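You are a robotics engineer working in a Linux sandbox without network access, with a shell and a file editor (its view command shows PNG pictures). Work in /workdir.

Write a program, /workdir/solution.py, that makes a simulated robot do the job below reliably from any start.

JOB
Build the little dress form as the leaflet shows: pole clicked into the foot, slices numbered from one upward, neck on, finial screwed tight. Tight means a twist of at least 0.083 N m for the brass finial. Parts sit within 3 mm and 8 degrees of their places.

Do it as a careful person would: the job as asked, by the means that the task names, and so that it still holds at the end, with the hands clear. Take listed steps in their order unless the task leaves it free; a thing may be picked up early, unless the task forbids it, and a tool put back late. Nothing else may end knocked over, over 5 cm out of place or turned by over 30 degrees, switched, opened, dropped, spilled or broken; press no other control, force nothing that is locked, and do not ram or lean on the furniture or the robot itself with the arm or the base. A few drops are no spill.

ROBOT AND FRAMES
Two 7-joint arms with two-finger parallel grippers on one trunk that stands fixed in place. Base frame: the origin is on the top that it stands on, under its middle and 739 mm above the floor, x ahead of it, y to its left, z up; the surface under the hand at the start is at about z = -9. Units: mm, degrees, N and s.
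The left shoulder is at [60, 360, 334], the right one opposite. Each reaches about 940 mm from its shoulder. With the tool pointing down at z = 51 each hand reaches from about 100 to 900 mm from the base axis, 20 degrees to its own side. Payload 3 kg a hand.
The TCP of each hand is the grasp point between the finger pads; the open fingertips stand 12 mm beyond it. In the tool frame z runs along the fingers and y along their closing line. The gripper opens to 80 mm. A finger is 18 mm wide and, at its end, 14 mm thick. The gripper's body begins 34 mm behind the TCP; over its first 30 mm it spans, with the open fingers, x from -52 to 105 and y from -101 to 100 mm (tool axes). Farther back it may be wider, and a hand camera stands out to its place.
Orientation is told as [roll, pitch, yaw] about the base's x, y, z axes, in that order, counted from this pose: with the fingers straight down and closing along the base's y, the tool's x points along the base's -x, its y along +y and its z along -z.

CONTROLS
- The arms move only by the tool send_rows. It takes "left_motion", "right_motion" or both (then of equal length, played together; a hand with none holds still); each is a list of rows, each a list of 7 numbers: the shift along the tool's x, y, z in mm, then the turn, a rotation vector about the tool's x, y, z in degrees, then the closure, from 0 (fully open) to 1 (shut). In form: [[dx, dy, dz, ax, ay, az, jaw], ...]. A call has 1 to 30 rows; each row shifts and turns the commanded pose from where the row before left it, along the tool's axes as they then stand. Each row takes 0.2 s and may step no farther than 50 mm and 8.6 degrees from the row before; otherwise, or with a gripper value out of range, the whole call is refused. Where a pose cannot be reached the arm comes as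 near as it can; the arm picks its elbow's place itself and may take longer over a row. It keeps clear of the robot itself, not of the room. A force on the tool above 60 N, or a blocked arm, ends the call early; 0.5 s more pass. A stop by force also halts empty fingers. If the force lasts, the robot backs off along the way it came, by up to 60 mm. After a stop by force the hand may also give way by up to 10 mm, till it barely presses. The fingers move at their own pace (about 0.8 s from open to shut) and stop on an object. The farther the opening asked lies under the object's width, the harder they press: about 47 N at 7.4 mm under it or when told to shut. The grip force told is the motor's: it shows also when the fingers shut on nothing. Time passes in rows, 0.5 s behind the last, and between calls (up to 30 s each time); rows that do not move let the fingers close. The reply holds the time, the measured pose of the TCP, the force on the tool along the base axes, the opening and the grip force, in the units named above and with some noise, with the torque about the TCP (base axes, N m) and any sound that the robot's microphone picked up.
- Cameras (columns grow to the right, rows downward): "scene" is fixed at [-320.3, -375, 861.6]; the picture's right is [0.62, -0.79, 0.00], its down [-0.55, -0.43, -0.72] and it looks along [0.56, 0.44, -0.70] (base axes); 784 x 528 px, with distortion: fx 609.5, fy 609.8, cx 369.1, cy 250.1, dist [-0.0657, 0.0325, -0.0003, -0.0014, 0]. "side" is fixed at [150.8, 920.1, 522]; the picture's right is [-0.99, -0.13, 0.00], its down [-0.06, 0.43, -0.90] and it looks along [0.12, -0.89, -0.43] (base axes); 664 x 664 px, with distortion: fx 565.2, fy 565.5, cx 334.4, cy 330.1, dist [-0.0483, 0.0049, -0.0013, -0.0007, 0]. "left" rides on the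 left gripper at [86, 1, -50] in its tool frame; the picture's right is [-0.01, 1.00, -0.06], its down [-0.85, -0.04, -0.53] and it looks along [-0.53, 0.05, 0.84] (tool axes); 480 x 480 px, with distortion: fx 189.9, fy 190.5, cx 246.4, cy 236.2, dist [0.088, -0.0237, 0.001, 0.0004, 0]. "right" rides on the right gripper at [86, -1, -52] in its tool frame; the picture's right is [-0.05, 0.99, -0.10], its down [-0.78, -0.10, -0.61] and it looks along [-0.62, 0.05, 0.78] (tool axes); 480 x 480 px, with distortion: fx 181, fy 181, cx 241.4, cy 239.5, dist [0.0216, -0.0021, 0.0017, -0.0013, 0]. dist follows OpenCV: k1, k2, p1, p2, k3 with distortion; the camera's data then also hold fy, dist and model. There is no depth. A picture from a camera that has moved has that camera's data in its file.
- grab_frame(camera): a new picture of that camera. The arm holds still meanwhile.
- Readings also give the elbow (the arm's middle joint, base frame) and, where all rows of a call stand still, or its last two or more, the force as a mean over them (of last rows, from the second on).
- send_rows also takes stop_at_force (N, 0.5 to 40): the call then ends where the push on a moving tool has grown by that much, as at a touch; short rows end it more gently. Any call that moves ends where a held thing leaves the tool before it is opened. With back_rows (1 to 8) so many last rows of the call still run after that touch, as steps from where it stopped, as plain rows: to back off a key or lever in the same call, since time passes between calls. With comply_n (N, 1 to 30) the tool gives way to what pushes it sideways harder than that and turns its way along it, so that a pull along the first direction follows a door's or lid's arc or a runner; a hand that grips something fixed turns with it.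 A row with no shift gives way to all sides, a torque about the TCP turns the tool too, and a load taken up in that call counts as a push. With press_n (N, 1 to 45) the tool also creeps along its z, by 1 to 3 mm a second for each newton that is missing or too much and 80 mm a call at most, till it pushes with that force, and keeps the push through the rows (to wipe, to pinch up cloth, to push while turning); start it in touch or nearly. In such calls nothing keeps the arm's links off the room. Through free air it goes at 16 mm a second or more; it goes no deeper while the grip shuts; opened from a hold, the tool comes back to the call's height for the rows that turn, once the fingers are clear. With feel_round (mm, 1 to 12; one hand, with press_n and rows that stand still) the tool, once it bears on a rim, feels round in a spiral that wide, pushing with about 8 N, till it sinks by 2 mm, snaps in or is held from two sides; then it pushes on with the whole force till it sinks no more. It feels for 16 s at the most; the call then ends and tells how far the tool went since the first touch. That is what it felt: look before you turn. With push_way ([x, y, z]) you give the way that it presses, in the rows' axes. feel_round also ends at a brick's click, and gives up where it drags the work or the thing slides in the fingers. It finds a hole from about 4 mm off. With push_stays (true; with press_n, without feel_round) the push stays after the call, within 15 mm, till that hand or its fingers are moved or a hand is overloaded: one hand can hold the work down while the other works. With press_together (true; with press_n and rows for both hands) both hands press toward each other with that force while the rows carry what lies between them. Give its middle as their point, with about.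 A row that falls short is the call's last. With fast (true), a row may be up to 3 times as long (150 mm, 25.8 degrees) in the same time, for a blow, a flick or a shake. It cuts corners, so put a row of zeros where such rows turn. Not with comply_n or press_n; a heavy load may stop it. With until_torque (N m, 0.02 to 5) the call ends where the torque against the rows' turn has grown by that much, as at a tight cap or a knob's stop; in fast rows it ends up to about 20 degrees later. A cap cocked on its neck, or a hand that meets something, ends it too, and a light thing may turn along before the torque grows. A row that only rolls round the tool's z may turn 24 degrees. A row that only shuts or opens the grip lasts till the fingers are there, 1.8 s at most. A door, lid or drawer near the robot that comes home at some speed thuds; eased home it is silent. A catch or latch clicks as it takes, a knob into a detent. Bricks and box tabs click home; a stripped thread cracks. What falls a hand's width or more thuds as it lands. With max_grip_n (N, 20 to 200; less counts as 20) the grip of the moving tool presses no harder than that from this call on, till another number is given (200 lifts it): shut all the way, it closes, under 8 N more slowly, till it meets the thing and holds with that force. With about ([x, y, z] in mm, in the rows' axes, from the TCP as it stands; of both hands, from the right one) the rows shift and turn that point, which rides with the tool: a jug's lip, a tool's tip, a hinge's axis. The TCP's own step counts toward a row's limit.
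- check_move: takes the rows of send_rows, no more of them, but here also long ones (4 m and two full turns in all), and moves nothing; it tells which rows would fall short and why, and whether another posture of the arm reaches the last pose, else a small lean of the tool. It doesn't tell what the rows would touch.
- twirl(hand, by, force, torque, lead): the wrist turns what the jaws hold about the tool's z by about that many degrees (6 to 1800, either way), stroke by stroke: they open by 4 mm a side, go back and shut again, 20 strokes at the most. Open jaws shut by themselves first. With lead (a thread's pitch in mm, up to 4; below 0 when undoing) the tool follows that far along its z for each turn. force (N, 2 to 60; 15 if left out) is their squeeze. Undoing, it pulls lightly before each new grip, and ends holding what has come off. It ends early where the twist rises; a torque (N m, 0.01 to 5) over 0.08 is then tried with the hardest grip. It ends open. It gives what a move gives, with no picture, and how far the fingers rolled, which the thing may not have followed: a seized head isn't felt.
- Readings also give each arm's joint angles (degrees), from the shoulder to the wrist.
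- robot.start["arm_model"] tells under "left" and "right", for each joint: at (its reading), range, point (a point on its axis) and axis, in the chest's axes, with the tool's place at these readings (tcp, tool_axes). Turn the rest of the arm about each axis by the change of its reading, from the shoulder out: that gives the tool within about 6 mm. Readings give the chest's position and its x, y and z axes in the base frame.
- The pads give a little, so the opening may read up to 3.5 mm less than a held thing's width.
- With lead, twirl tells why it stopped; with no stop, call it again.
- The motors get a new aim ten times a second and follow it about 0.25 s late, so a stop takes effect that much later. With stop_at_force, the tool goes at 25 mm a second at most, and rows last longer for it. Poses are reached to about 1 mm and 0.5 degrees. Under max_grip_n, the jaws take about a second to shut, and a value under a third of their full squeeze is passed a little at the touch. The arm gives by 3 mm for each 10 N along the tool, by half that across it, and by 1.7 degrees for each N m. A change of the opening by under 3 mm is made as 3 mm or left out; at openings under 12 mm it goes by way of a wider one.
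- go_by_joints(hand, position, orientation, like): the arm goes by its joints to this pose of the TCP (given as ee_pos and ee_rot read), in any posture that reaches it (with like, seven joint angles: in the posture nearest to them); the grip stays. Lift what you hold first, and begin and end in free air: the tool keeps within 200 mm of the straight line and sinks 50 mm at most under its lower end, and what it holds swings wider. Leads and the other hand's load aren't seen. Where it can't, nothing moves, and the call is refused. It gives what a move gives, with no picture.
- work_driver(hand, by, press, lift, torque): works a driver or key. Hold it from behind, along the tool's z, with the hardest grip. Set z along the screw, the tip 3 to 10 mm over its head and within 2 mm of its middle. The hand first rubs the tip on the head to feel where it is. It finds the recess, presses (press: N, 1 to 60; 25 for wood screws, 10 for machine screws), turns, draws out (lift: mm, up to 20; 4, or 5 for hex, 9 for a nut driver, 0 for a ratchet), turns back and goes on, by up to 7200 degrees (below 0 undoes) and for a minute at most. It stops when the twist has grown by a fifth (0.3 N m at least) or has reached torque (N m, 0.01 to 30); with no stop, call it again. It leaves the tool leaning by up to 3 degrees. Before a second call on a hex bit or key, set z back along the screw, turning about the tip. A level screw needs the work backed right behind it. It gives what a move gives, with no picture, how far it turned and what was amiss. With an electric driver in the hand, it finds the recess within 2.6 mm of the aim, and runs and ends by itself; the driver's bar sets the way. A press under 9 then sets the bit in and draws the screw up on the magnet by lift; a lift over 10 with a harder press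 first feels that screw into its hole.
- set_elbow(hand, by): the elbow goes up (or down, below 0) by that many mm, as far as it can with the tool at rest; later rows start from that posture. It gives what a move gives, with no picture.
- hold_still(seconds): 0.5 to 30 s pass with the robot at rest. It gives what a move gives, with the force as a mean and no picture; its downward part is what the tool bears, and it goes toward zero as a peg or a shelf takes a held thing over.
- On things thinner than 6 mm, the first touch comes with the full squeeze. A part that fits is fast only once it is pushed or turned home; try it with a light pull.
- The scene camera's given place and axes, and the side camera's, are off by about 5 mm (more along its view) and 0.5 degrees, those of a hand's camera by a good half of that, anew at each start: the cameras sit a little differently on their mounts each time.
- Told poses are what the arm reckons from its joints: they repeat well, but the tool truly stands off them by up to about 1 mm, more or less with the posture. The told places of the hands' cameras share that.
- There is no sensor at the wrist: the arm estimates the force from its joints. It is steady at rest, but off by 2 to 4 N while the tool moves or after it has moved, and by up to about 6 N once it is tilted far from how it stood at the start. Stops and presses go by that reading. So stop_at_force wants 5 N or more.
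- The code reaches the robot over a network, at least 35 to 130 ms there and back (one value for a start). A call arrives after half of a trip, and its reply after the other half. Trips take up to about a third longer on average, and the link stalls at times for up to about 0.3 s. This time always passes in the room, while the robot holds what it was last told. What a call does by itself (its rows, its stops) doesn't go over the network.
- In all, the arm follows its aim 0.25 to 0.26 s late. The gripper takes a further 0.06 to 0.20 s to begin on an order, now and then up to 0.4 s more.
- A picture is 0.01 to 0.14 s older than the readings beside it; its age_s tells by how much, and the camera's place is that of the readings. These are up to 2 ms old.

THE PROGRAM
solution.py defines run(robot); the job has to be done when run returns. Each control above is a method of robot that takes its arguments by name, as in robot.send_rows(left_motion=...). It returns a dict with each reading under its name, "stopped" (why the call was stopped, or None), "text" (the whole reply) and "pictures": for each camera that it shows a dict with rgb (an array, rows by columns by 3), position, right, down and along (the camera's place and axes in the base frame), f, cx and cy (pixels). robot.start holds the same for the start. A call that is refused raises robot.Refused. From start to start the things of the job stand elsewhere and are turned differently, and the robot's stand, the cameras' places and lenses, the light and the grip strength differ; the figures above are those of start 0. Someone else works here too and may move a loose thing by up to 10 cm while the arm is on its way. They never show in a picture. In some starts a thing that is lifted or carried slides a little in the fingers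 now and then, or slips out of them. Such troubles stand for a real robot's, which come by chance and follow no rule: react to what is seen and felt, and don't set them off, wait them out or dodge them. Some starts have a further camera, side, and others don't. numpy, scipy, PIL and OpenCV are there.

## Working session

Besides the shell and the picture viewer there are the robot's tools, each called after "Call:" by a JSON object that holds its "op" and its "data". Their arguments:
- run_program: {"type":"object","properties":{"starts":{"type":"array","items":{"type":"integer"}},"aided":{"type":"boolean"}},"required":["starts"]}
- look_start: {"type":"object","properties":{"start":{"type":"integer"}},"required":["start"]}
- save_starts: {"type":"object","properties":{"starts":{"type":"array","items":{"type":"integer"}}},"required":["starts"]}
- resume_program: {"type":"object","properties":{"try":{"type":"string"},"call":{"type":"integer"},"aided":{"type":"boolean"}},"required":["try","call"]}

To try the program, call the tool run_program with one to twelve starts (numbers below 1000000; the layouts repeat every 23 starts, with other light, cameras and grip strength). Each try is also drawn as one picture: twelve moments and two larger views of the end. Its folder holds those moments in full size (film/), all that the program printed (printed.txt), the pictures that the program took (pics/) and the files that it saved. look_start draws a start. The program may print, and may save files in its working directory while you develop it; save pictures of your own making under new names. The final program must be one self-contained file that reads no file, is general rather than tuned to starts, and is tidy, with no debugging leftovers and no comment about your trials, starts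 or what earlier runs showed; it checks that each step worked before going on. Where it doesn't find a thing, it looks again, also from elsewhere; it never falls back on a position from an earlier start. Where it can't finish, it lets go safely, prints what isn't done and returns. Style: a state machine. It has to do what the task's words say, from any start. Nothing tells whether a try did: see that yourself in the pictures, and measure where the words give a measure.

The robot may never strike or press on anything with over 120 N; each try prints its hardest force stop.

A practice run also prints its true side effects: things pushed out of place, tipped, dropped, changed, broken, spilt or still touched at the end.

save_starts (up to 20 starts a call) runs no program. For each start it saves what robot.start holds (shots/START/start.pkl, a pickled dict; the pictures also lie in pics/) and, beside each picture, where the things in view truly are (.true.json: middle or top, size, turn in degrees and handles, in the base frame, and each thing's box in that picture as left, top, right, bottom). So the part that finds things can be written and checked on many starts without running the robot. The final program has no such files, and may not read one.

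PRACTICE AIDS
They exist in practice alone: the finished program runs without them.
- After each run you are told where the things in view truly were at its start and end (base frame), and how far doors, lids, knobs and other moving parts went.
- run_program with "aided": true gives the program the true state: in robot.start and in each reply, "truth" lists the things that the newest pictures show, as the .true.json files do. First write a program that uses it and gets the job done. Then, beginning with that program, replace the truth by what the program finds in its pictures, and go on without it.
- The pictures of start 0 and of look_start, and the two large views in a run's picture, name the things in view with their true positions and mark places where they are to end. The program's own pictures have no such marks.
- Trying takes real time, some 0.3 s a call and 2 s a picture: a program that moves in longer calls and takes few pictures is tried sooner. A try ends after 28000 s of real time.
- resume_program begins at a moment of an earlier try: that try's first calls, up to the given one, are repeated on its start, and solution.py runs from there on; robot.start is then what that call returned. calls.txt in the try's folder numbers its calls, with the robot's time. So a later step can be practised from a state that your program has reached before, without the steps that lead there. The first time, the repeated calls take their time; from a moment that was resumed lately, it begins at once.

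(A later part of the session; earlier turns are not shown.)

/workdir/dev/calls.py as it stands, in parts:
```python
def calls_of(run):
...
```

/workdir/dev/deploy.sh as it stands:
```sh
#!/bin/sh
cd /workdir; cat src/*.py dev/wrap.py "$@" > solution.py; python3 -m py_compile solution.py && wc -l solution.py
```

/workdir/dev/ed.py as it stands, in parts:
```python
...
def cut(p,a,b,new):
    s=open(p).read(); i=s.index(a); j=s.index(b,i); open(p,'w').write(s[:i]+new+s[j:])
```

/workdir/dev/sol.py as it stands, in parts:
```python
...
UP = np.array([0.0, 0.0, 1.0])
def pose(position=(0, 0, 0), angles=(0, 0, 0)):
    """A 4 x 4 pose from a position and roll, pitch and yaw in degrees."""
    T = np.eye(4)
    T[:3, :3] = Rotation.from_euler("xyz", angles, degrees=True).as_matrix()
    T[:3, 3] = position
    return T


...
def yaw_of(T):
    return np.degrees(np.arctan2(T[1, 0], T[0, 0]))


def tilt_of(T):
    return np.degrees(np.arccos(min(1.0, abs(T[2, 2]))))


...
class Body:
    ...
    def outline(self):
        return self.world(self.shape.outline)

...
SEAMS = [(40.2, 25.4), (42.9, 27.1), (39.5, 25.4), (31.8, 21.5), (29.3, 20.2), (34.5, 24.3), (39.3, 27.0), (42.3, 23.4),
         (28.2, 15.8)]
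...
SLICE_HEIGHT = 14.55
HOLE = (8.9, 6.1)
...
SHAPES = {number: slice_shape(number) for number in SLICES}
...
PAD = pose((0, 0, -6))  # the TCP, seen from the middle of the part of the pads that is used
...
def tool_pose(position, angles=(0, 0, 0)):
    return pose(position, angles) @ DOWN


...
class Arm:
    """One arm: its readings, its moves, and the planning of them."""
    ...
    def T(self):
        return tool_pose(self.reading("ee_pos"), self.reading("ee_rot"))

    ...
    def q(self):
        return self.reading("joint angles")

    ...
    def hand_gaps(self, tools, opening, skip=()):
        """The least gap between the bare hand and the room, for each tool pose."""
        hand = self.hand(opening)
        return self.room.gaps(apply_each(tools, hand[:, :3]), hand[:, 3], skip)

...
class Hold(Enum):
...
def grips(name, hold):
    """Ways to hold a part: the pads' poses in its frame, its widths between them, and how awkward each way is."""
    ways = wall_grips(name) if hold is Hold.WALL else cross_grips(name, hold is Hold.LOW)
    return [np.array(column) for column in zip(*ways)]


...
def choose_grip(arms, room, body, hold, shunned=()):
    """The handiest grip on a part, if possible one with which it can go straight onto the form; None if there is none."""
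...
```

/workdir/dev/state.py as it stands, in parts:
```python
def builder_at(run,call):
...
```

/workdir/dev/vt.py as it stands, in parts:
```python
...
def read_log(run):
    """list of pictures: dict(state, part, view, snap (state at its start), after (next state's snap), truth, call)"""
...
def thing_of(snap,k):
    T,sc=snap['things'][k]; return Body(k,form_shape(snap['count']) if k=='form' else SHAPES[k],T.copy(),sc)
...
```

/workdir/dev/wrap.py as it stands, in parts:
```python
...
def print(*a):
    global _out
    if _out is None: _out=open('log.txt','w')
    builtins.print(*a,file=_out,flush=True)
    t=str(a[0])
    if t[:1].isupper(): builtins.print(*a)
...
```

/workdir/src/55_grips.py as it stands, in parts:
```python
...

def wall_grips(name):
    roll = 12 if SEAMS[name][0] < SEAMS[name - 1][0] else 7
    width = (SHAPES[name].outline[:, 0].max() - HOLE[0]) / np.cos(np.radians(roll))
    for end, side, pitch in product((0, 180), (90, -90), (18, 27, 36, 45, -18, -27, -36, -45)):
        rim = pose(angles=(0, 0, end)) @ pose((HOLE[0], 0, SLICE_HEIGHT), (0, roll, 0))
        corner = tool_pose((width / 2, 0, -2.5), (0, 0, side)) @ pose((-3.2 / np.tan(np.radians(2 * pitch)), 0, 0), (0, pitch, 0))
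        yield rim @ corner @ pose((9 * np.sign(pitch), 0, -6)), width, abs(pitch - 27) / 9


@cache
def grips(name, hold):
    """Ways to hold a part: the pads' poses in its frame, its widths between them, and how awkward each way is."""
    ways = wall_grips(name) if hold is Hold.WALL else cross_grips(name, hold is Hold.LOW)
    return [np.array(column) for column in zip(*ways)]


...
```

```bash
cd /workdir && cat dev/state.py; tail -30 runs/049_start1023/log.txt; ./py <<'E'
P=read_log('049_start1023')
for p in P[:40]:
    sn=p['after']
    if 7 in sn['things']:
        b=thing_of(sn,7); print(p['call'],p['state'],b.T[:3,3].round(1),round(tilt_of(b.T),1),round(yaw_of(b.T),1), b.T[2,2].round(2))
E
```

```text
def builder_at(run,call):
    C=calls_of(run); B=Builder(Fake(unpack(C[0][2]))); sn=C[call][3][1]
    for c in C[1:call]:
        if not isinstance(c[2],str) and c[0]!='grab_frame': B.link.readings.update(c[2])
    B.room.furnish(sn['board'],sn['scale']); B.count=sn['count']
    B.room.things={k:thing_of(sn,k) for k in sn['things'] if not isinstance(k,tuple)}
    B.arm=B.arms[sn['arm']=='right']
    if sn['held']: B.arm.held=held_of(sn)
    return B
fetch 7 call 191 pic 10 t 321.3
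FETCH: no hand can get at slice 7
recover 7 call 191 pic 10 t 321.3
   recognise 7 0.0
survey 7 call 194 pic 11 t 342.7
   slice 6 [0.83 0.53 0.93]
   slice 8 [0.85 0.9  0.99]
   guess 7 [ 45.54 232.34   0.25] [0.41, 0.94]
   guess neck [412.66 185.4    2.17] [0.4, 0.38]
   guess finial [412.85 183.38  13.11] [0.81, 0.61]
   guess neck [454.04 175.83   6.78] [0.93, 0.72]
   eyes [array([ 1.69, -2.7 , -0.77]), array([0.42, 1.98, 2.76])] scale 1.062 cpu 19 {7: 180}
fetch 7 call 218 pic 21 t 385.5
FETCH: no hand can get at slice 7
recover 7 call 218 pic 21 t 385.5
   recognise 7 0.0
survey 7 call 221 pic 22 t 406.7
   slice 6 [0.82 0.53 0.94]
   slice 8 [0.84 0.9  0.99]
   guess 7 [ 45.14 233.06   0.18] [0.42, 0.94]
   guess neck [411.   180.85  10.39] [0.37, 0.39]
   guess finial [412.75 183.59  13.8 ] [0.79, 0.71]
   guess neck [454.26 175.8    7.69] [0.94, 0.7]
   eyes [array([ 1.93, -2.55, -1.4 ]), array([0.22, 1.89, 1.97])] scale 1.062 cpu 19 {7: 180}
fetch 7 call 245 pic 32 t 446.9
FETCH: no hand can get at slice 7
recover 7 call 245 pic 32 t 446.9
   recognise 7 0.0
leave 7 call 248 pic 33 t 468.3
Not done: slice 7, slice 8, the neck, the finial
6 survey [ 44.5 233.4   7.1] 0.7 2.0 -1.0
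8 survey [ 44.5 233.4   7.1] 0.7 2.0 -1.0
10 survey [ 44.5 233.4   7.1] 0.7 2.0 -1.0
12 survey [ 44.5 233.4   7.1] 0.7 2.0 -1.0
14 survey [ 44.5 233.4   7.1] 0.7 2.0 -1.0
18 survey [ 44.5 233.4   7.1] 0.7 2.0 -1.0
20 survey [ 44.5 233.4   7.1] 0.7 2.0 -1.0
22 survey [ 44.5 233.4   7.1] 0.7 2.0 -1.0
24 survey [ 44.5 233.4   7.1] 0.7 2.0 -1.0
26 survey [ 44.5 233.4   7.1] 0.7 2.0 -1.0
29 recover [ 44.5 233.4   7.1] 0.7 2.0 -1.0
33 survey [ 45.6 232.8   7.7] 0.2 1.3 -1.0
35 survey [ 45.6 232.8   7.7] 0.2 1.3 -1.0
37 survey [ 45.6 232.8   7.7] 0.2 1.3 -1.0
39 survey [ 45.6 232.8   7.7] 0.2 1.3 -1.0
41 survey [ 45.6 232.8   7.7] 0.2 1.3 -1.0
45 survey [ 45.6 232.8   7.7] 0.2 1.3 -1.0
47 survey [ 45.6 232.8   7.7] 0.2 1.3 -1.0
49 survey [ 45.6 232.8   7.7] 0.2 1.3 -1.0
51 survey [ 45.6 232.8   7.7] 0.2 1.3 -1.0
53 survey [ 45.6 232.8   7.7] 0.2 1.3 -1.0
56 recover [ 45.6 232.8   7.7] 0.2 1.3 -1.0
60 survey [ 45.  233.2   7.8] 0.4 1.9 -1.0
62 survey [ 45.  233.2   7.8] 0.4 1.9 -1.0
64 survey [ 45.  233.2   7.8] 0.4 1.9 -1.0
66 survey [ 45.  233.2   7.8] 0.4 1.9 -1.0
68 survey [ 45.  233.2   7.8] 0.4 1.9 -1.0
72 survey [ 45.  233.2   7.8] 0.4 1.9 -1.0
74 survey [ 45.  233.2   7.8] 0.4 1.9 -1.0
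76 survey [ 45.  233.2   7.8] 0.4 1.9 -1.0
78 survey [ 45.  233.2   7.8] 0.4 1.9 -1.0
80 survey [ 45.  233.2   7.8] 0.4 1.9 -1.0
83 recover [ 45.  233.2   7.8] 0.4 1.9 -1.0
```

```bash
cd /workdir && cat src/35_finding.py
```

```text
# ---------------------------------------------------------------- finding the things

@cache
def pattern(name):
    """The look of the marks on a shape's top, at one pixel to the millimetre."""
    fine, (a, b) = 8, (25, 12) if name in SLICES else (12, 9)
    marks = SHAPES[name].marks
    canvas = np.zeros(((2 * b + 1) * fine, (2 * a + 1) * fine), np.float32)
    for group, level in ((marks[:1], marks[0][1] or -0.15), (marks[1:], marks[-1][1] * 0.9)):
        cv2.fillPoly(canvas, [((loop[:, :2] + [a + 0.5, b + 0.5]) * fine).astype(np.int32) for loop, _ in group], level)
    return cv2.GaussianBlur(cv2.resize(canvas, (2 * a + 1, 2 * b + 1), interpolation=cv2.INTER_AREA), (0, 0), 0.9)


def read_marks(view, names, T, scale, reach, turns):
    """For each name, how like its marks the picture is around the pose T, and the pose where it is most so."""
    b, a = np.array(pattern(names[0]).shape) // 2 + reach
    x, y = np.meshgrid(np.arange(-a, a + 1.0), np.arange(-b, b + 1.0))
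    top = np.stack([x, y, np.full(x.shape, SHAPES[names[0]].height)], -1) * scale
    best = dict.fromkeys(names, (0.0, T))
    for turn in turns:
        turned = T @ pose(angles=(0, 0, turn))
        points = apply(turned, top)
        patch, shown = sample(view.light, view.project(points)[0]), view.shows(points)
        covered = cv2.matchTemplate(shown.astype(np.float32), np.ones_like(pattern(names[0])), cv2.TM_CCORR)
        for name in names:
            likeness = cv2.matchTemplate(patch, pattern(name), cv2.TM_CCOEFF_NORMED)
            _, score, _, spot = cv2.minMaxLoc(likeness * (covered > 0.9 * pattern(name).size))
            if score > best[name][0]:
                best[name] = score, turned @ pose([*(np.array(spot) - reach) * scale, 0])
    return best


def turn_to_marks(body, views, reach):
    """Turns a round body so that its hole lies as the views show it, and tells how like a hole that is."""
    turns = span(87, 6)
    scores = [np.mean([read_marks(view, [body.name], body.T, body.scale, reach, [turn])[body.name][0] for view in views] or 0)
              for turn in turns]
    body.T = body.T @ pose(angles=(0, 0, turns[np.argmax(scores)]))
    return max(scores)


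def best_views(views, point, count):
    """The views that show a point in most detail."""
    around = point + disc(22, 0, 6)
    return sorted([view for view in views if view.shows(around).all()], key=lambda view: -view.detail(point))[:count]


class Map:
    """What views agree on, as seen from above at one height."""

    STEP = 2.5

    def __init__(self, views, height):
        x, y = np.meshgrid(np.arange(30, 660, self.STEP), np.arange(-680, 760, self.STEP))
        self.points = np.stack([x, y, np.full(x.shape, height)], -1)
        self.warm, self.blue, self.dark, total = np.zeros((4, *x.shape))
        for view in views:
            weight = view.detail(self.points) * view.shows(self.points)
            pixels = view.project(self.points)[0]
            tint = sample(view.tint, pixels) - view.eye.cast
            self.warm += weight * (tint > 0.17)
            self.blue += weight * (tint < -0.17)
            self.dark += weight * (np.abs(tint) < 0.25) * (sample(view.light, pixels) < 0.8 * np.median(view.light))
            total += weight
        for layer in (self.warm, self.blue, self.dark):
            layer /= np.maximum(total, 0.15)

    def brush(self, radius):
        return cv2.getStructuringElement(cv2.MORPH_ELLIPSE, (2 * int(radius / self.STEP) + 1,) * 2)

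    def bulk(self, layer, radius):
        """Where a layer has room for a disc of that radius."""
        return cv2.morphologyEx((layer > 0.5).astype(np.uint8), cv2.MORPH_OPEN, self.brush(radius))

    def patches(self, mask):
        """The points of each connected patch of a mask, the largest first."""
        count, labels = cv2.connectedComponents(mask)
        return sorted((self.points[labels == k] for k in range(1, count)), key=len, reverse=True)

    def small_fry(self, layer):
        """A layer without the patches that are far larger than any part."""
        labels = cv2.connectedComponents(self.bulk(layer, 5))[1]
        return layer * ((labels == 0) | (np.bincount(labels.ravel())[labels] * self.STEP ** 2 < 22000))

    def peaks(self, layer, inner, outer, least):
        """The middles of the patches that fill a disc of the inner radius and end before the outer one."""
        away = norm(np.stack(np.meshgrid(*[span(outer + 10, self.STEP)] * 2)), axis=0)
        core, ring = away < inner, (away > outer) & (away < outer + 10)
        score = cv2.filter2D(layer, -1, core / core.sum() - ring / ring.sum())
        score = cv2.GaussianBlur(score, (0, 0), inner / self.STEP / 3)
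        tops = (score > least) & (score == cv2.dilate(score, self.brush(1.5 * inner)))
        return self.points[tops][np.argsort(-score[tops])]

    def without(self, layer, bodies, rim):
        """A layer with the ground that bodies stand on left out."""
        keep = np.ones(layer.shape, np.uint8)
        for body in bodies:
            cells = (body.world(body.shape.points)[:, :2] - self.points[0, 0, :2]) / self.STEP
            cv2.fillConvexPoly(keep, cv2.convexHull(cells.round().astype(np.int32)), 0)
        return layer * cv2.erode(keep, self.brush(rim))


LEVEL = spread(3, 3, 0.05, 4)
LOOSE = spread(3, 4, 10, 5)
WIDE = (8, 6, 5, 4, 4, 3, 2.5, 2, 1.5)


def board_guesses(views, room):
    """The work board where it was last seen, and where the largest blue patch is."""
    if room.board is not None:
        yield Body("board", SHAPES["board"], room.board, room.scale)
    layout = Map(views, 0.0)
    for patch in layout.patches(layout.bulk(layout.blue, 14))[:1]:
        middle, sides, turn = cv2.minAreaRect(patch[:, :2].astype(np.float32))
        yield Body("board", SHAPES["board"], pose([*middle, -2], (0, 0, wrap(turn + 90 * (sides[0] > sides[1]), 180))),
                   max(sides) / 2 / BOARD[1])


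def find_board(views, room):
    """The work board, with the cameras set right by its edges."""
    for eye in {view.eye for view in views}:
        eye.cast = np.median(np.concatenate([view.tint[view.clear > 0] for view in views if view.eye is eye]))
    for board in board_guesses(views, room):
        sweep(board, views, [], span(16, 4), span(16, 4), span(8, 4), [0], [0], span(2, 0.7))
        share = fit([board], views, [spread(5, 5, 0.05, 2)], reaches=WIDE, calibrate=True)[0]
        if share > 0.3 and 0.85 < board.scale < 1.2:
            return board
    return None


def shown(shape, body, views):
    """What share of the edges of a shape, which is a detail of a body, the views show."""
    return fit([Body("detail", shape, body.T, body.scale)], views, [spread(0.5, 0.5, 0.05, 0.05)], reaches=(2, 1.5))[0]


def settle(body, views, room):
    """Fits a part that may lie askew, lays it flat if it all but is, and tells how well it fits."""
    others = room.others(body.name)
    share = fit([body], views, [LOOSE], others)[0]
    floor = room.floor(body.T[None, :3, 3], rim=0)[0]
    if tilt_of(body.T) * body.shape.outline[:, 0].max() < 120 and abs(body.T[2, 3] - floor) < 2.5:
        body.T = pose([*body.T[:2, 3], floor], (0, 0, yaw_of(body.T)))
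        share = fit([body], views, [spread(2, 0.5, 0.05, 3)], others, reaches=(3, 2, 1.5))[0]
    return share


def find_form(views, room, count):
    """The foot, with so many parts on it."""
    layout = Map(views, room.board[2, 3] + 12)
    spots = room.near_board(layout.peaks(layout.dark + layout.warm * (count > 1), 42, 58, 0.2), 60)[:3 + count // 2]
    found = []
    for spot in [body.T[:3, 3] for body in room.things.values() if body.name == "form"] + list(spots):
        form = Body("form", form_shape(count), pose([*spot[:2], room.board[2, 3]]), room.scale)
        seen = best_views(views, spot, 6)
        foot = Body("foot", SHAPES["foot"], form.T, room.scale)
        sweep(foot, seen, [], span(24, 2), span(24, 2), [0], [0], [0], [0])
        fit([foot], seen, [spread(3, 0.5, 0.05, 0.01)], reaches=(4, 4))
        if count:
            turned = [form.at(foot.T @ pose(angles=(0, 0, turn))) for turn in range(0, 180, 10)]
            form = max(turned, key=lambda body: sweep(body, seen[:4], [], *[[0]] * 6))
        else:
            turn_to_marks(foot, seen[:3], 3)
            form.T = foot.T
        found.append((fit([form], seen, [spread(2, 0.5, 0.05, 4)], reaches=(3, 2, 1.5))[0], form))
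        if found[-1][0] > 0.6:
            break
    return likeliest(found, 0.35)


def find_leaflet(views, room):
    """The leaflet stands beyond the board."""
    T = room.board @ pose([BOARD[0] * room.scale + 40, 0, room.table - room.board[2, 3]])
    leaflet = Body("leaflet", SHAPES["leaflet"], T)
    sweep(leaflet, views, [], span(42, 3), [0], [0], [0], [0], span(9, 0.75))
    sweep(leaflet, views, [], span(9, 3), span(140, 3), [0], [0], [0], span(1.5, 0.75))
    return likeliest([(fit([leaflet], views, [spread(5, 1, 0.05, 2)])[0], leaflet)], 0.3)


def find_clutter(views, room):
    """Low mounds over whatever large, warm-coloured things lie beside the board."""
    layout = Map(views, room.table + 25)
    beside = np.abs(apply(inv(room.board), layout.points)[..., 1]) < 630
    mounds = []
    for patch in layout.patches(layout.bulk(layout.warm * beside, 55)):
        rim = cv2.convexHull(patch[:, :2].astype(np.float32))[:, 0]
        mounds.append(Body("clutter", Shape([Solid(np.c_[rim, np.zeros(len(rim))], np.c_[
            0.55 * rim + 0.45 * patch[:, :2].mean(0), np.full(len(rim), 95)])]), pose((0, 0, room.table))))
    return {("clutter", k): mound for k, mound in enumerate(mounds)}


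def likeliest(found, least):
    share, body = max(found, key=lambda pair: pair[0], default=(0, None))
    return body if share > least else None


def resting(name, spot, room, angles=(0, 0, 0)):
    """A part so turned, with its middle over a spot and its lowest point on the floor."""
    body = Body(name, SHAPES[name], pose(angles=angles), room.scale)
    return body.at(moved(body.T, [*(spot - body.middle)[:2], room.floor(spot[None], rim=10)[0] - body.outline[:, 2].min()]))


def find_slices(views, room, spots):
    """The slices that lie face up at these spots, told apart by their numbers."""
    scores, tried = np.zeros((len(spots), len(SLICES))), {}
    for j, spot in enumerate(spots):
        seen = best_views(views, spot, 5)
        reads = [read_marks(view, SLICES, resting(1, spot, room).T, room.scale, 12, span(86, 8)) for view in seen[:3]]
        likeness = np.array([np.mean([read[number][0] for read in reads] or 0) for number in SLICES])
        for k in np.flatnonzero(likeness > max(0.45, likeness.max() - 0.12)):
            body = tried[j, k] = Body(SLICES[k], SHAPES[SLICES[k]], likeliest([read[SLICES[k]] for read in reads], 0), room.scale)
            share = settle(body, seen, room)
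            if DEBUG and share > 0.5: print("   slice", body.name, np.array([likeness[k], share, shown(INK[body.name], body, seen[:3])]))
            if share > 0.45 and shown(INK[body.name], body, seen[:3]) > 0.35:
                scores[j, k] = 1 + likeness[k] + share
    found = {}
    for j, k in zip(*linear_sum_assignment(scores, maximize=True)):
        if scores[j, k] and all(flat_gap(tried[j, k].T, other.T) > 25 for other in found.values()):
            found[SLICES[k]] = tried[j, k]
    return found


def tumbled(name, spot, room):
    """A slice, the neck or the finial in all the ways that it may have come to rest at a spot."""
    leans = {"neck": [(0, 0), (180, 0), (95, 0), (0, 95)], "finial": [(0, 0), (0, 90), (0, 116)]}.get(
        name, [(0, 0), (22, 0), (0, 18), (180, 0), (202, 0), (180, 18)])
    return [resting(name, spot, room, (*lean, yaw)) for lean in leans for yaw in range(0, 360 if sum(lean) % 180 else 180, 15)]


def best_guess(guesses, views, room):
    """Fits the most promising of many guesses at how a part lies at one spot, and gives the best with how well it fits."""
    seen = best_views(views, guesses[0].middle, 6)
    others = [body for body in room.others(guesses[0].name) if body.gap(guesses[0].middle[None])[0] < 90]
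    guesses = sorted(guesses, key=lambda body: -sweep(body, seen[:4], others, span(12, 2), span(12, 2), *[[0]] * 4,
                                                      frame=pose(body.middle), marked=body.name not in SLICES))
    found = []
    for upright in (True, False):
        for body in [body for body in guesses if body.upright == upright][:4]:
            found.append((fit([body], seen, [LOOSE], others, (4, 3, 3, 2, 2, 1.5))[0], body.at(body.T)))
            turn = min(5, 300 / body.height)
            sweep(body, seen[:4], others, span(2, 2), span(2, 2), span(6, 3), span(2 * turn, turn), span(2 * turn, turn),
                  span(turn, turn), frame=pose(body.middle))
            found.append((fit([body], seen, [LOOSE], others, (3, 3, 2, 2, 1.5))[0], body))
    share, body = max(found, key=lambda pair: pair[0])
    if DEBUG: print("   guess", body.name, body.middle, [round(max([float(s) for s, b in found if b.upright == u] or [0]), 2) for u in (1, 0)])
    if body.upright:
        settle(body, seen, room)
    return share, body


def find_tumbled(views, room, names, spots):
    """Those of the named parts that lie at these spots, any way up."""
    shares, found = dict.fromkeys(names, 0), {}
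    for spot in spots:
        tried = [best_guess(tumbled(name, spot, room), views, room) for name in names if shares[name] < 0.75]
        for share, body in sorted(tried, key=lambda pair: pair[0] + 0.13 * pair[1].upright)[-1:]:
            if share > max(shares[body.name], 0.55 if body.upright else 0.68):
                shares[body.name], found[body.name] = share, body
    return found


def bars(views, room):
    """The spots and headings at which two long edges run side by side, as far apart as the pole is wide."""
    layout = Map([], room.board[2, 3] + 9)
    grain, total = np.zeros(layout.points.shape[:2], complex), 0.15
    for view in views:
        weight = view.detail(layout.points) * view.shows(layout.points)
        top = sample(view.smooth, view.project(layout.points)[0])
        slopes = (cv2.Sobel(top, -1, 1, 0) + 1j * cv2.Sobel(top, -1, 0, 1)) ** 2
        grain += weight * slopes.sum(-1) / (np.abs(slopes).sum(-1) + 1500)
        total += weight
    grain = layout.without(grain / total, [*room.things.values(), *room.stand], 3)
    headings, scores = np.arange(0, 180, 3), []
    x, y = np.meshgrid(*[span(80, layout.STEP)] * 2)
    for way in np.exp(-1j * np.radians(headings)):
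        along = (x + 1j * y) * way
        lines = [np.exp(-(along.imag - side * room.scale) ** 2 / 4) * (np.abs(along.real) < 76) for side in (8.4, -8.4)]
        scores.append(np.minimum(*[cv2.filter2D(-(grain * way ** 2).real, -1, line / line.sum()) for line in lines]))
    best = np.max(scores, 0) * room.over_board(layout.points, 190)
    tops = np.argwhere((best > 0.15) & (best == cv2.dilate(best, layout.brush(25))))
    return [(layout.points[j, k], headings[np.argmax([score[j, k] for score in scores])])
            for j, k in sorted(tops, key=lambda top: -best[tuple(top)])]


def pole_guesses(views, room):
    """The pole upright or leaning in its holder, standing free, and fallen over, each with how well it fits."""
    home, others = Body("pole", SHAPES["pole"], moved(room.things["holder"].T, 4 * UP), room.scale), room.others("pole")
    pole = home.at(home.T)
    yield fit([pole], views, [spread(2, 1, 1, 4)], others)[0], pole
    pole = home.at(home.T)
    sweep(pole, views, others, [0], [0], range(0, 20, 4), span(12, 0.8), span(12, 0.8), [0])
    yield fit([pole], views, [LOOSE], others, (3, 3, 2, 2, 1.5))[0], pole
    tiles = home.world(np.array(sorted(corners(span(200, 50), span(200, 50), [0]), key=norm)))
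    for spot, yaw in product(room.near_board(tiles, 25), (0, 60, 120)):
        pole = resting("pole", spot, room, (0, 0, yaw))
        seen = best_views(views, pole.middle, 5)
        sweep(pole, seen, [], span(27, 3), span(27, 3), *[[0]] * 4, frame=home.T)
        if fit([pole], seen, [spread(3, 1, 0.3, 30)], reaches=(4, 3, 2, 1.5))[0] > 0.42:
            yield best_guess([resting("pole", pole.middle, room, (0, 0, turn)) for turn in range(0, 180, 15)], views, room)
    for spot, heading in bars(views, room)[:5]:
        lying = [resting("pole", spot, room, (90 + lean, 0, heading + 90)) for lean in span(12, 3)]
        yield best_guess([body.at(body.T @ pose(shift * UP)) for body in lying for shift in span(48, 24)], views, room)


def find_pole(views, room):
    """The pole, wherever it is. Many edges on the bench look somewhat like a lying one, so that has to fit better."""
    found = []
    for share, pole in pole_guesses(views, room):
        found.append((share - 0.1 * (not pole.upright), pole))
        if found[-1][0] > 0.62:
            break
    if DEBUG: print("   pole", [round(float(share), 2) for share, _ in found])
    pole = likeliest(found, 0.48)
    return pole and stud_end(pole, views)


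def stud_end(pole, views):
    """The pole as it is or end for end, whichever puts its stud where the views show one."""
    ends = [pole] + [pole.at(pole.T @ pose(157.7 * UP, (180, 0, 0)))] * (not pole.upright)
    if DEBUG: print("   studs", np.array([shown(SHAPES["stud"], body, views) for body in ends]))
    return max(ends, key=lambda body: shown(SHAPES["stud"], body, views))


def take_stock(views, room, count):
    """Fills the room with what the views show, so many parts being on the form."""
    board = find_board(views, room)
    if board is None:
        raise Trouble("the work board is not in sight")
    room.furnish(board.T, board.scale)
    holder = Body("holder", SHAPES["holder"], board.T @ pose(HOLDER_ON_BOARD * board.scale, (0, 0, 90)), board.scale)
    fixed = {"holder": holder, "leaflet": find_leaflet(views, room), "form": find_form(views, room, count)}
    for name, body in fixed.items():
        if body is None:
            raise Trouble(f"the {name} is not in sight")
    room.things = fixed | find_clutter(views, room)
    layout = Map(views, room.board[2, 3] + 10)
    warm = layout.without(layout.warm, fixed.values(), 4)
    slices = find_slices(views, room, room.near_board(layout.peaks(warm, 22, 45, 0.45), 190)[:16])
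    room.things |= {name: slices[name] for name in ORDER[count:] if name in slices}
    calibrate(views, room, board)
    for group, size in ((SLICES, (22, 45, 0.45)), (("neck", "finial"), (11, 20, 0.3))):
        spots = layout.peaks(layout.without(layout.small_fry(warm), room.things.values(), 5), *size)
        missing = [name for name in ORDER[count:] if name in group and name not in room.things]
        room.things |= find_tumbled(views, room, missing, room.near_board(spots, 190)[:6])
    if not count and (pole := find_pole(views, room)):
        room.things["pole"] = pole
    calibrate(views, room, board)


def calibrate(views, room, board):
    """Fits the board, the things on it and the cameras to one another."""
    bodies = [board] + [body for body in room.things.values() if body.name not in ("leaflet", "clutter")]
    fit(bodies, views, [LOOSE if tilt_of(body.T) > 0.5 else LEVEL for body in bodies], reaches=(3, 3, 2, 2, 1.5), calibrate=True)
    room.furnish(board.T, board.scale)


def recognise(body, view, others, slack):
    """Fits a part to one close view, and tells whether it is there and is the part that it was taken for."""
    share = fit([body], [view], [slack], others, (6, 5, 4, 3, 2, 2, 1.5))[0]
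    if DEBUG: print("   recognise", body.name, round(share, 2))
    if body.name == "pole":
        return share > 0.4 and stud_end(body, [view]) is body
    if body.name not in SLICES or not body.upright:
        return share > 0.4
    reads = {number: read[0] for number, read in read_marks(view, SLICES, body.T, body.scale, 2, [0]).items()}
    if DEBUG: print("   reads", np.round(list(reads.values()), 2), round(shown(INK[body.name], body, [view]), 2))
    return min(share, shown(INK[body.name], body, [view])) > 0.4 and reads[body.name] > max(reads.values()) - 0.02


def find_mounted(name, views, form):
    """How far over its place on the form the views show a part; infinite if it is not there."""
    seat = form.T @ pose(SEATS[name] * form.scale * UP)
    body, under = Body(name, SHAPES[name], seat, form.scale), [form.at(moved(form.T, -UP))]
    sweep(body, views, under, [0], [0], range(0, 9, 2), [0], [0], span(3, 3))
    share = fit([body], views, [spread(0.6, 3, 1, 3)], under, (3.4, 3, 2, 2, 1.5))[0]
    if DEBUG: print("   mounted", name, round(share, 2), between(seat, body.T)[:3])
    return body.T[2, 3] - seat[2, 3] if share > 0.5 else np.inf


def find_perched(name, views, room):
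    """A slice or the neck that has stayed on the pole's shoulder; None if it is not there."""
    form = room.things["form"]
    guesses = [Body(name, SHAPES[name], form.T @ pose(SHOULDER * form.scale * UP, (0, 0, yaw)), form.scale)
               for yaw in range(0, 180, 15)]
    return likeliest([best_guess(guesses, views, room)], 0.55)


def study_form(form, count, view, others):
    """Fits the form, with so many parts on it, to a close view, and tells whether it is there. The pole's top counts most."""
    share = fit([form], [view], [spread(2, 0.1, 0.05, 3)], others)[0]
    if count:
        tip = Body("tip", SHAPES["tip"], form.T, form.scale)
        top = [Body(name, SHAPES[name], form.T @ pose((SEATS[name] * form.scale - 1) * UP), form.scale)
               for name in ORDER[1:count][-1:]]
        tip_share = fit([tip], [view], [spread(1.5, 0.3, 0.02, 3)], top + others, (4, 3, 2, 2, 1.5))[0]
        if DEBUG: print("   form %.2f tip %.2f" % (share, tip_share), between(form.T, tip.T)[:3])
        if tip_share > 0.45:
            form.T = tip.T
    return share > 0.35


def load_guesses(body, view):
    """Where a part in the fingers may be: as it was, or slid and swung by a little or by more."""
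    yield body.at(body.T)
    pads, swing = view.tool @ inv(PAD), min(4, 100 / body.height)
    if body.name == "pole":
        for slides in ([0], np.arange(-36, 9, 1.5)):
            yield max((body.at(body.T @ pose(slide * UP)) for slide in slides),
                      key=lambda guess: sweep(guess, [view], [], span(1, 1), [0], [0], [0], span(8, swing), [0], frame=pads))
    else:
        for far in (1, 3):
            guess = body.at(body.T)
            sweep(guess, [view], [], span(4 * far, far), span(2, 1), span(4 * far, far), span(swing, swing),
                  span(2 * swing * far, swing * far), span(3 * far, 3 * far))
            yield guess
    swung = [body.at(pads @ pose(angles=(0, turn, 0)) @ inv(pads) @ body.T) for turn in span(84, 12)]
    yield from sorted(swung, key=lambda guess: -sweep(guess, [view], [], span(6, 2), [0], span(6, 2), [0], span(6, swing), [0],
                                                      frame=pads))[:3]
    for drop, pitch in product((0, -5), (0, 15, -15, 35, -35)) if body.name in SLICES else ():
        T = body.T @ pose(drop * UP, (0, pitch, 0))
        yield body.at(read_marks(view, [body.name], T, body.scale, 30, span(48, 4))[body.name][1])


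def study_load(held, view):
    """The part in the fingers where a view shows it, with its pose in the tool's frame; None if it is not there."""
    found = []
    turn = 0.05 if held.name == "pole" else 1  # the pole lies flat on the pads
    for body in load_guesses(held.at(view.tool @ held.T), view):
        fit([body], [view], [spread(2, 2, 3, 3 * turn)], reaches=(3.4,) * 4 if len(found) < 3 else (8, 6, 5, 3.4, 3.4))
        share = fit([body], [view], [spread(1, 1, 1, 2 * turn)], reaches=(3, 2, 2, 1.5, 1.5))[0]
        found.append((share - 0.02 * min(len(found), 2), body))
        if DEBUG: print("   load", len(found), round(found[-1][0], 2), between(DOWN, inv(view.tool) @ body.T)[:3])
        if max(share for share, _ in found) > 0.8 - 0.04 * min(len(found), 3):
            break
    body = likeliest(found, 0.4)
    return body and body.at(inv(view.tool) @ body.T)


DEBUG = False
```

```bash
cd /workdir && ./py <<'E'
C=calls_of('049_start1023')
ks=[i for i,c in enumerate(C) if len(c)>3 and c[3] and c[3][0]=='recover']
print(ks[:5])
B=builder_at('049_start1023',ks[0])
b=B.room.things[7]; print(b.T.round(2))
for sw in [(0,20,-20,40,-40,60,-60),(0,15,-15,30,-30,45,-45,60,-60,75,-75)]:
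    Arm.SWIVELS=sw
    for h in Hold:
        t=time.time(); g=choose_grip(B.arms,B.room,b,h); print(len(sw),h,g and (g.arm.side,g.opening),round(time.time()-t,1))
for h in (Hold.SIDES,Hold.SNUG):
    pads,widths,costs=grips(7,h); pads=pads.copy(); pads[:,:3,3]*=b.scale; widths=widths*b.scale
    tools=b.T@pads@PAD; sl=np.degrees(np.arccos(-tools[:,2,2].clip(-1,1)))
    us=(sl<50)&(np.abs(tools[:,2,1])<.4)&(widths<74)
    op=widths.round(1)+5
    for arm in B.arms:
        g=np.array([arm.hand_gaps(tools[k][None],op[k])[0] for k in np.flatnonzero(us)])
        print(h,arm.side,g.max().round(1),(g>3).sum(), widths[us].min())
print(SHAPES[7].outline.max(0))
E
```

```text
[1, 2, 3, 27, 28]Traceback (most recent call last):
  File "/tmp/t_9648.py", line 8, in <module>
    b=B.room.things[7]; print(b.T.round(2))
      ~~~~~~~~~~~~~^^^
KeyError: 7
```

```bash
cd /workdir && ./py <<'E'
B=builder_at('049_start1023',27)
b=B.room.things[7]; print(b.T.round(2))
for sw in [(0,20,-20,40,-40,60,-60),(0,15,-15,30,-30,45,-45,60,-60,75,-75)]:
    Arm.SWIVELS=sw
    for h in Hold:
        t=time.time(); g=choose_grip(B.arms,B.room,b,h); print(len(sw),h,g and (g.arm.side,g.opening),round(time.time()-t,1))
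for h in (Hold.SIDES,Hold.WALL):
    pads,widths,costs=grips(7,h); pads=pads.copy(); pads[:,:3,3]*=b.scale; widths=widths*b.scale
    tools=b.T@pads@PAD; sl=np.degrees(np.arccos(-tools[:,2,2].clip(-1,1)))
    us=(sl<50)&(np.abs(tools[:,2,1])<.4)&(widths<74)
    op=widths.round(1)+5
    if not us.any(): print(h,'none'); continue
    for arm in B.arms:
        g=np.array([arm.hand_gaps(tools[k][None],op[k])[0] for k in np.flatnonzero(us)])
        print(h,arm.side,g.max().round(1),(g>3).sum(), widths[us].min())
print(SHAPES[7].outline.max(0))
E
cat src/20_shapes.py
```

```text
[[  1.     0.03  -0.    44.53]
 [  0.03  -1.     0.01 233.43]
 [ -0.    -0.01  -1.     7.14]
 [  0.     0.     0.     1.  ]]
7 Hold.SIDES None 0.2
7 Hold.SNUG None 0.1
7 Hold.LOW None 0.5
7 Hold.WALL None 0.0
11 Hold.SIDES None 0.1
11 Hold.SNUG None 0.1
11 Hold.LOW None 0.3
11 Hold.WALL None 0.0
Hold.SIDES left -8.9 0 56.647041818185336
Hold.SIDES right -8.9 0 56.647041818185336
Hold.WALL none
[42.3  27.   14.55]
# ---------------------------------------------------------------- shapes, in mm at the nominal size

# The outlines of the printed digits in tenths of a millimetre, each with the ink on its left.
DIGITS = {
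    1: "-10,65 -40,44 -41,32 -38,29 -14,44 -10,42 -9,-41 -14,-46 -40,-48 -42,-61 -39,-65 43,-65 46,-60 44,-47 19,-46 "
       "16,-42 14,63",
    2: "-28,63 -40,51 -45,38 -44,33 -22,31 -11,45 3,48 14,42 16,28 9,14 -35,-28 -46,-46 -46,-62 -37,-65 44,-63 "
       "46,-49 42,-43 -8,-43 -13,-39 -11,-34 24,-5 38,13 44,32 38,54 30,62 13,69 -5,70",
    3: "-15,66 -28,61 -36,54 -44,35 -23,32 -15,44 -5,49 4,49 14,43 18,31 16,20 6,13 -12,10 -14,-5 15,-14 20,-21 "
       "20,-35 14,-44 2,-48 -14,-45 -25,-29 -44,-30 -47,-33 -39,-52 -26,-62 -11,-66 13,-66 35,-56 45,-40 46,-25 "
       "42,-14 33,-5 18,1 38,17 42,28 42,39 36,53 22,64 6,67",
    4: "8,69 1,63 -49,-15 -50,-34 -45,-38 8,-38 11,-43 11,-62 33,-64 36,-60 36,-40 52,-35 53,-21 51,-18 39,-18 "
       "35,-14 35,65 31,69; 9,38 10,-15 7,-18 -25,-17 -24,-10",
    5: "-37,68 -40,63 -44,-3 -23,-5 -8,2 7,2 18,-9 20,-25 16,-36 6,-44 -11,-43 -25,-29 -45,-31 -47,-35 -45,-42 "
       "-37,-54 -20,-63 4,-65 22,-61 36,-51 44,-37 47,-21 45,-3 37,11 23,21 1,24 -17,18 -17,44 -13,50 37,50 38,66 "
       "36,68",
    6: "-5,68 -25,61 -39,44 -46,14 -46,-18 -40,-41 -29,-56 -12,-65 10,-66 27,-60 41,-45 46,-25 43,-6 36,8 19,18 0,20 "
       "-20,11 -19,28 -12,42 -4,48 9,46 19,36 37,38 41,42 36,53 26,62 13,67; -2,1 12,-2 20,-18 16,-39 11,-44 2,-46 "
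       "-6,-45 -13,-40 -19,-25 -17,-8",
    7: "39,65 -42,65 -46,62 -46,49 -43,45 14,45 17,42 -19,-23 -26,-53 -24,-65 -7,-65 -2,-62 9,-13 41,45",
    8: "-22,66 -37,56 -45,40 -43,22 -28,3 -39,-4 -46,-16 -47,-39 -38,-55 -22,-63 -11,-66 21,-64 35,-55 44,-40 46,-27 "
       "43,-14 37,-4 26,5 40,21 42,43 35,56 21,65 -1,68; -11,-6 5,-5 16,-12 19,-32 12,-45 -6,-48 -18,-40 -21,-22 "
       "-18,-13; -6,50 8,49 16,37 14,21 4,14 -11,16 -18,25 -17,42",
}
# The form's half width and half depth where the slices meet, from the bottom up.
SEAMS = [(40.2, 25.4), (42.9, 27.1), (39.5, 25.4), (31.8, 21.5), (29.3, 20.2), (34.5, 24.3), (39.3, 27.0), (42.3, 23.4),
         (28.2, 15.8)]
BULGES = {2: [(41.7, 26.8, 7.3)], 6: [(36.9, 26.0, 7.3)], 8: [(42.8, 21.1, 5.8), (38.4, 18.2, 10.9)]}
SLICES = range(1, 9)
SLICE_HEIGHT = 14.55
HOLE = (8.9, 6.1)
BOARD = np.array([136.0, 328.0, 6.0])  # half depth, half length, thickness
HOLDER_ON_BOARD = np.array([89.0, -103.2, 0.0])


def slice_shape(number):
    """Odd slices are pale with dark ink, even ones dark with white ink. Each bears its underlined number twice."""
    rings = [(*SEAMS[number - 1], 0), *BULGES.get(number, []), (*SEAMS[number], SLICE_HEIGHT)]
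    digit = [np.array([[*map(int, point.split(",")), 0] for point in loop.split()]) / 10 + [0, 1.5, 0]
             for loop in DIGITS[number].split(";")]
    ink = [loop + [17.4, 0, SLICE_HEIGHT] for loop in [*digit, oblong(4.3, 0.95, 0) - [0, 8.1, 0]]]
    pale = number % 2
    marks = [(loop * [side, side, 1], -1 if pale else 1) for loop in ink for side in (1, -1)]
    return Shape([Solid(*[oval(*ring, 2.4) for ring in rings])], [(oblong(*HOLE, SLICE_HEIGHT), -pale), *marks],
                 oblong(*HOLE, 0))


SHAPES = {number: slice_shape(number) for number in SLICES}
INK = {number: Shape([], SHAPES[number].marks[1:]) for number in SLICES}
SHAPES["neck"] = Shape([Solid(disc(15.5, 0.2), disc(14.0, 16.6))], [(oblong(*HOLE, 16.6), -1)], oblong(*HOLE, 0.2))
SHAPES["finial"] = Shape([Solid(disc(13.2, 0.2), disc(13.2, 10.3), disc(5.5, 13.9)),
                          Solid(disc(5.5, 13.9), disc(7.7, 19.9), disc(7.4, 21.8), disc(1.8, 27.9))], underside=disc(2.8, 0.2, 16))
SHAPES["foot"] = Shape([Solid(disc(51.2, 0.9), disc(51.2, 10.3), disc(17.9, 19.2)), Solid(disc(18.7, 33.4), disc(18.3, 54.2))],
                       [(oblong(8.7, 5.9, 54.2), -1)])
SHAPES["pole"] = Shape([Solid(oblong(8.36, 5.5, 0), oblong(8.36, 5.5, 155.9), oblong(6.55, 3.7, 157.7)),
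                        Solid(disc(2.55, 157.7, 16), disc(2.55, 167.2, 16))])
SHAPES["stud"] = Shape([Solid(disc(2.55, 160.5, 16), disc(2.55, 167.2, 16))])
SHAPES["holder"] = Shape([Solid(oblong(20.6, 17.7, 0), oblong(20.6, 17.7, 22.9))])
SHAPES["leaflet"] = Shape([Solid(corners([0], [-210, 210], [3]), corners([180], [-210, 210], [262]), [[181, 0, 259]])])
SHAPES["board"] = Shape([Solid(oblong(*BOARD[:2], -BOARD[2]), oblong(*BOARD[:2], 0))])

ORDER = ("pole", *SLICES, "neck", "finial")
SOCKET, SHOULDER, TIP = 54.2, 191.5, 201.0  # heights in the finished form
SEATS = {"pole": 33.8, **{name: SOCKET + 14.9 * k for k, name in enumerate(ORDER[1:-1])}, "finial": SHOULDER}
SHAPES["tip"] = Shape([Solid(solid.points.clip(min=[-9, -9, 115]) + SEATS["pole"] * UP) for solid in SHAPES["pole"].solids])


@cache
def form_shape(count):
    """The foot with so many parts in their places."""
    levels = [("foot", 0)] + [(name, SEATS[name]) for name in ORDER[:count]]
    top, height = levels[-1]
    return Shape([Solid(solid.points + [0, 0, z]) for name, z in levels for solid in SHAPES[name].solids],
                 [(loop + [0, 0, height], shade) for loop, shade in SHAPES[top].marks[bool(count):]])


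def hand_bodies(tool, opening):
    """The fingers and the palm, somewhat large, as they stand in the way of the hand's own camera."""
    return [Body("hand", FINGER, tool @ pose(angles=(0, 0, turn)) @ pose((0, opening / 2, 0))) for turn in (0, 180)] + [
        Body("hand", PALM, tool)]


FINGER = Shape([Solid(corners([-9.5, 9.5], [0, 15], [12.5, -7])),
                Solid(corners([-9.5, 9.5], [5, 16], [-5]), corners([-11, 11], [3, 28], [-36]))])
PAD = pose((0, 0, -6))  # the TCP, seen from the middle of the part of the pads that is used
PALM = Shape([Solid(corners([-21, 21], [-103, 103], [-33]), corners([-33, 33], [-103, 103], [-90]))])
```

```bash
cd /workdir && python3 - <<'E'
exec(open('dev/ed.py').read())
cut('src/55_grips.py','def wall_grips(name):','@cache\ndef grips','''def wall_grips(name):
    narrowing = SEAMS[name][0] < SEAMS[name - 1][0]
    for flip, end, side, pitch in product((0, 180), (0, 180), (90, -90), np.outer((1, -1), np.arange(18, 46, 4.5)).flat):
        roll = 12 if narrowing != bool(flip) else 7
        width = (SHAPES[name].outline[:, 0].max() - HOLE[0]) / np.cos(np.radians(roll))
        rim = pose(SLICE_HEIGHT / 2 * UP, (flip, 0, end)) @ pose((HOLE[0], 0, SLICE_HEIGHT / 2), (0, roll, 0))
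        corner = tool_pose((width / 2, 0, -2.5), (0, 0, side)) @ pose((-3.2 / np.tan(np.radians(2 * pitch)), 0, 0), (0, pitch, 0))
        yield rim @ corner @ pose((9 * np.sign(pitch), 0, -6)), width, abs(pitch - 27) / 9


''')
E
sed -n 28,45p src/55_grips.py; cat dev/ed.py; ./py <<'E'
B=builder_at('049_start1023',27)
b=B.room.things[7]
for sw in [(0,20,-20,40,-40,60,-60),(0,15,-15,30,-30,45,-45,60,-60,75,-75)]:
    Arm.SWIVELS=sw
    for h in [Hold.WALL]:
        t=time.time(); g=choose_grip(B.arms,B.room,b,h); print(len(sw),h,g and (g.arm.side,g.opening,g.q.round()),round(time.time()-t,1))
E
```

```text
def wall_grips(name):
    narrowing = SEAMS[name][0] < SEAMS[name - 1][0]
    for flip, end, side, pitch in product((0, 180), (0, 180), (90, -90), np.outer((1, -1), np.arange(18, 46, 4.5)).flat):
        roll = 12 if narrowing != bool(flip) else 7
        width = (SHAPES[name].outline[:, 0].max() - HOLE[0]) / np.cos(np.radians(roll))
        rim = pose(SLICE_HEIGHT / 2 * UP, (flip, 0, end)) @ pose((HOLE[0], 0, SLICE_HEIGHT / 2), (0, roll, 0))
        corner = tool_pose((width / 2, 0, -2.5), (0, 0, side)) @ pose((-3.2 / np.tan(np.radians(2 * pitch)), 0, 0), (0, pitch, 0))
        yield rim @ corner @ pose((9 * np.sign(pitch), 0, -6)), width, abs(pitch - 27) / 9


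@cache
def grips(name, hold):
    """Ways to hold a part: the pads' poses in its frame, its widths between them, and how awkward each way is."""
    ways = wall_grips(name) if hold is Hold.WALL else cross_grips(name, hold is Hold.LOW)
    return [np.array(column) for column in zip(*ways)]

def sub(p,a,b):
    s=open(p).read(); assert s.count(a)==1,(p,a,s.count(a)); open(p,'w').write(s.replace(a,b))
def cut(p,a,b,new):
    s=open(p).read(); i=s.index(a); j=s.index(b,i); open(p,'w').write(s[:i]+new+s[j:])
7 Hold.WALL ('right', np.float64(41.3), array([ 90.,  29.,   0., 123., -94.,  10.,  86.])) 0.1
11 Hold.WALL ('right', np.float64(41.3), array([ 90.,  29.,   0., 123., -94.,  10.,  86.])) 0.2
```

```bash
cd /workdir && cat dev/res2.py; dev/deploy.sh dev/res.py dev/res2.py
```

```text
def run(robot):
    try:
        b=restore(robot); b.link.readings.update({k:v for k,v in robot.start.items() if k not in ('pictures','arm_model')})
        for a in b.arms: a.aim,a.opening,a.held=a.T,a.width,None
        b.room.things.pop(7,None); b.arm=b.arms[1]; b.PATIENCE=2
        b.run(State.RECOVER)
    except Exception: print(traceback.format_exc())
2052 solution.py
```

Call:
{"op": "resume_program", "data": {"try": "043_start1023", "call": 178}}

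```text
start 1023: the program ran to its end; ended at 828 s after 343 calls; force stops 0; side effects: none; picture: runs/050_start1023/film.png
truly, at the start (base frame, mm): iron foot middle [343.0, -45.0, 27.0], turned -171.0 degrees; number one slice middle [334.0, 76.0, 6.0], turned 137.0 degrees; number two slice middle [204.0, 91.0, 6.0], turned -121.0 degrees; number three slice middle [196.0, -92.0, 4.0], turned -113.0 degrees; number four slice middle [396.0, 290.0, 6.0], turned -101.0 degrees; number five slice middle [450.0, -6.0, 6.0], turned -115.0 degrees; number six slice middle [383.0, -226.0, 6.0], turned 121.0 degrees; number seven slice middle [523.0, -337.0, 6.0], turned -112.0 degrees; number eight slice middle [276.0, -320.0, 6.0], turned 44.0 degrees; wooden neck middle [454.0, 175.0, 7.0], turned 111.0 degrees; flat pole middle [462.0, -162.0, 91.0], turned 95.0 degrees; brass finial middle [412.0, 183.0, 13.0], turned 108.0 degrees; leaflet middle [622.0, -43.0, 125.0], turned -84.0 degrees; blue work board middle [358.0, -62.0, 8.0], turned -85.0 degrees
truly, at the end (base frame, mm): iron foot middle [344.0, -44.0, 27.0], turned -172.0 degrees; number one slice middle [344.0, -44.0, 64.0], turned -171.0 degrees; number two slice middle [344.0, -44.0, 80.0], turned -171.0 degrees; number three slice middle [344.0, -44.0, 96.0], turned -172.0 degrees; number four slice middle [344.0, -44.0, 112.0], turned -172.0 degrees; number five slice middle [344.0, -44.0, 128.0], turned -170.0 degrees; number six slice middle [344.0, -44.0, 144.0], turned -172.0 degrees; number seven slice middle [344.0, -44.0, 160.0], turned 8.0 degrees; number eight slice middle [344.0, -44.0, 175.0], turned 8.0 degrees; wooden neck middle [344.0, -44.0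, 192.0], turned -172.0 degrees; flat pole middle [344.0, -44.0, 123.0], turned -172.0 degrees; brass finial middle [344.0, -44.0, 218.0], turned 69.0 degrees
The finial has taken a twist of at least 0.16 N m.
The dress form is built.
```

```bash
cd /workdir && dev/deploy.sh && df -h . | tail -1 && du -sh runs
```

```text
2030 solution.py
/dev/vda        252G  5.6G   76G   7% /
4.0G	runs
```

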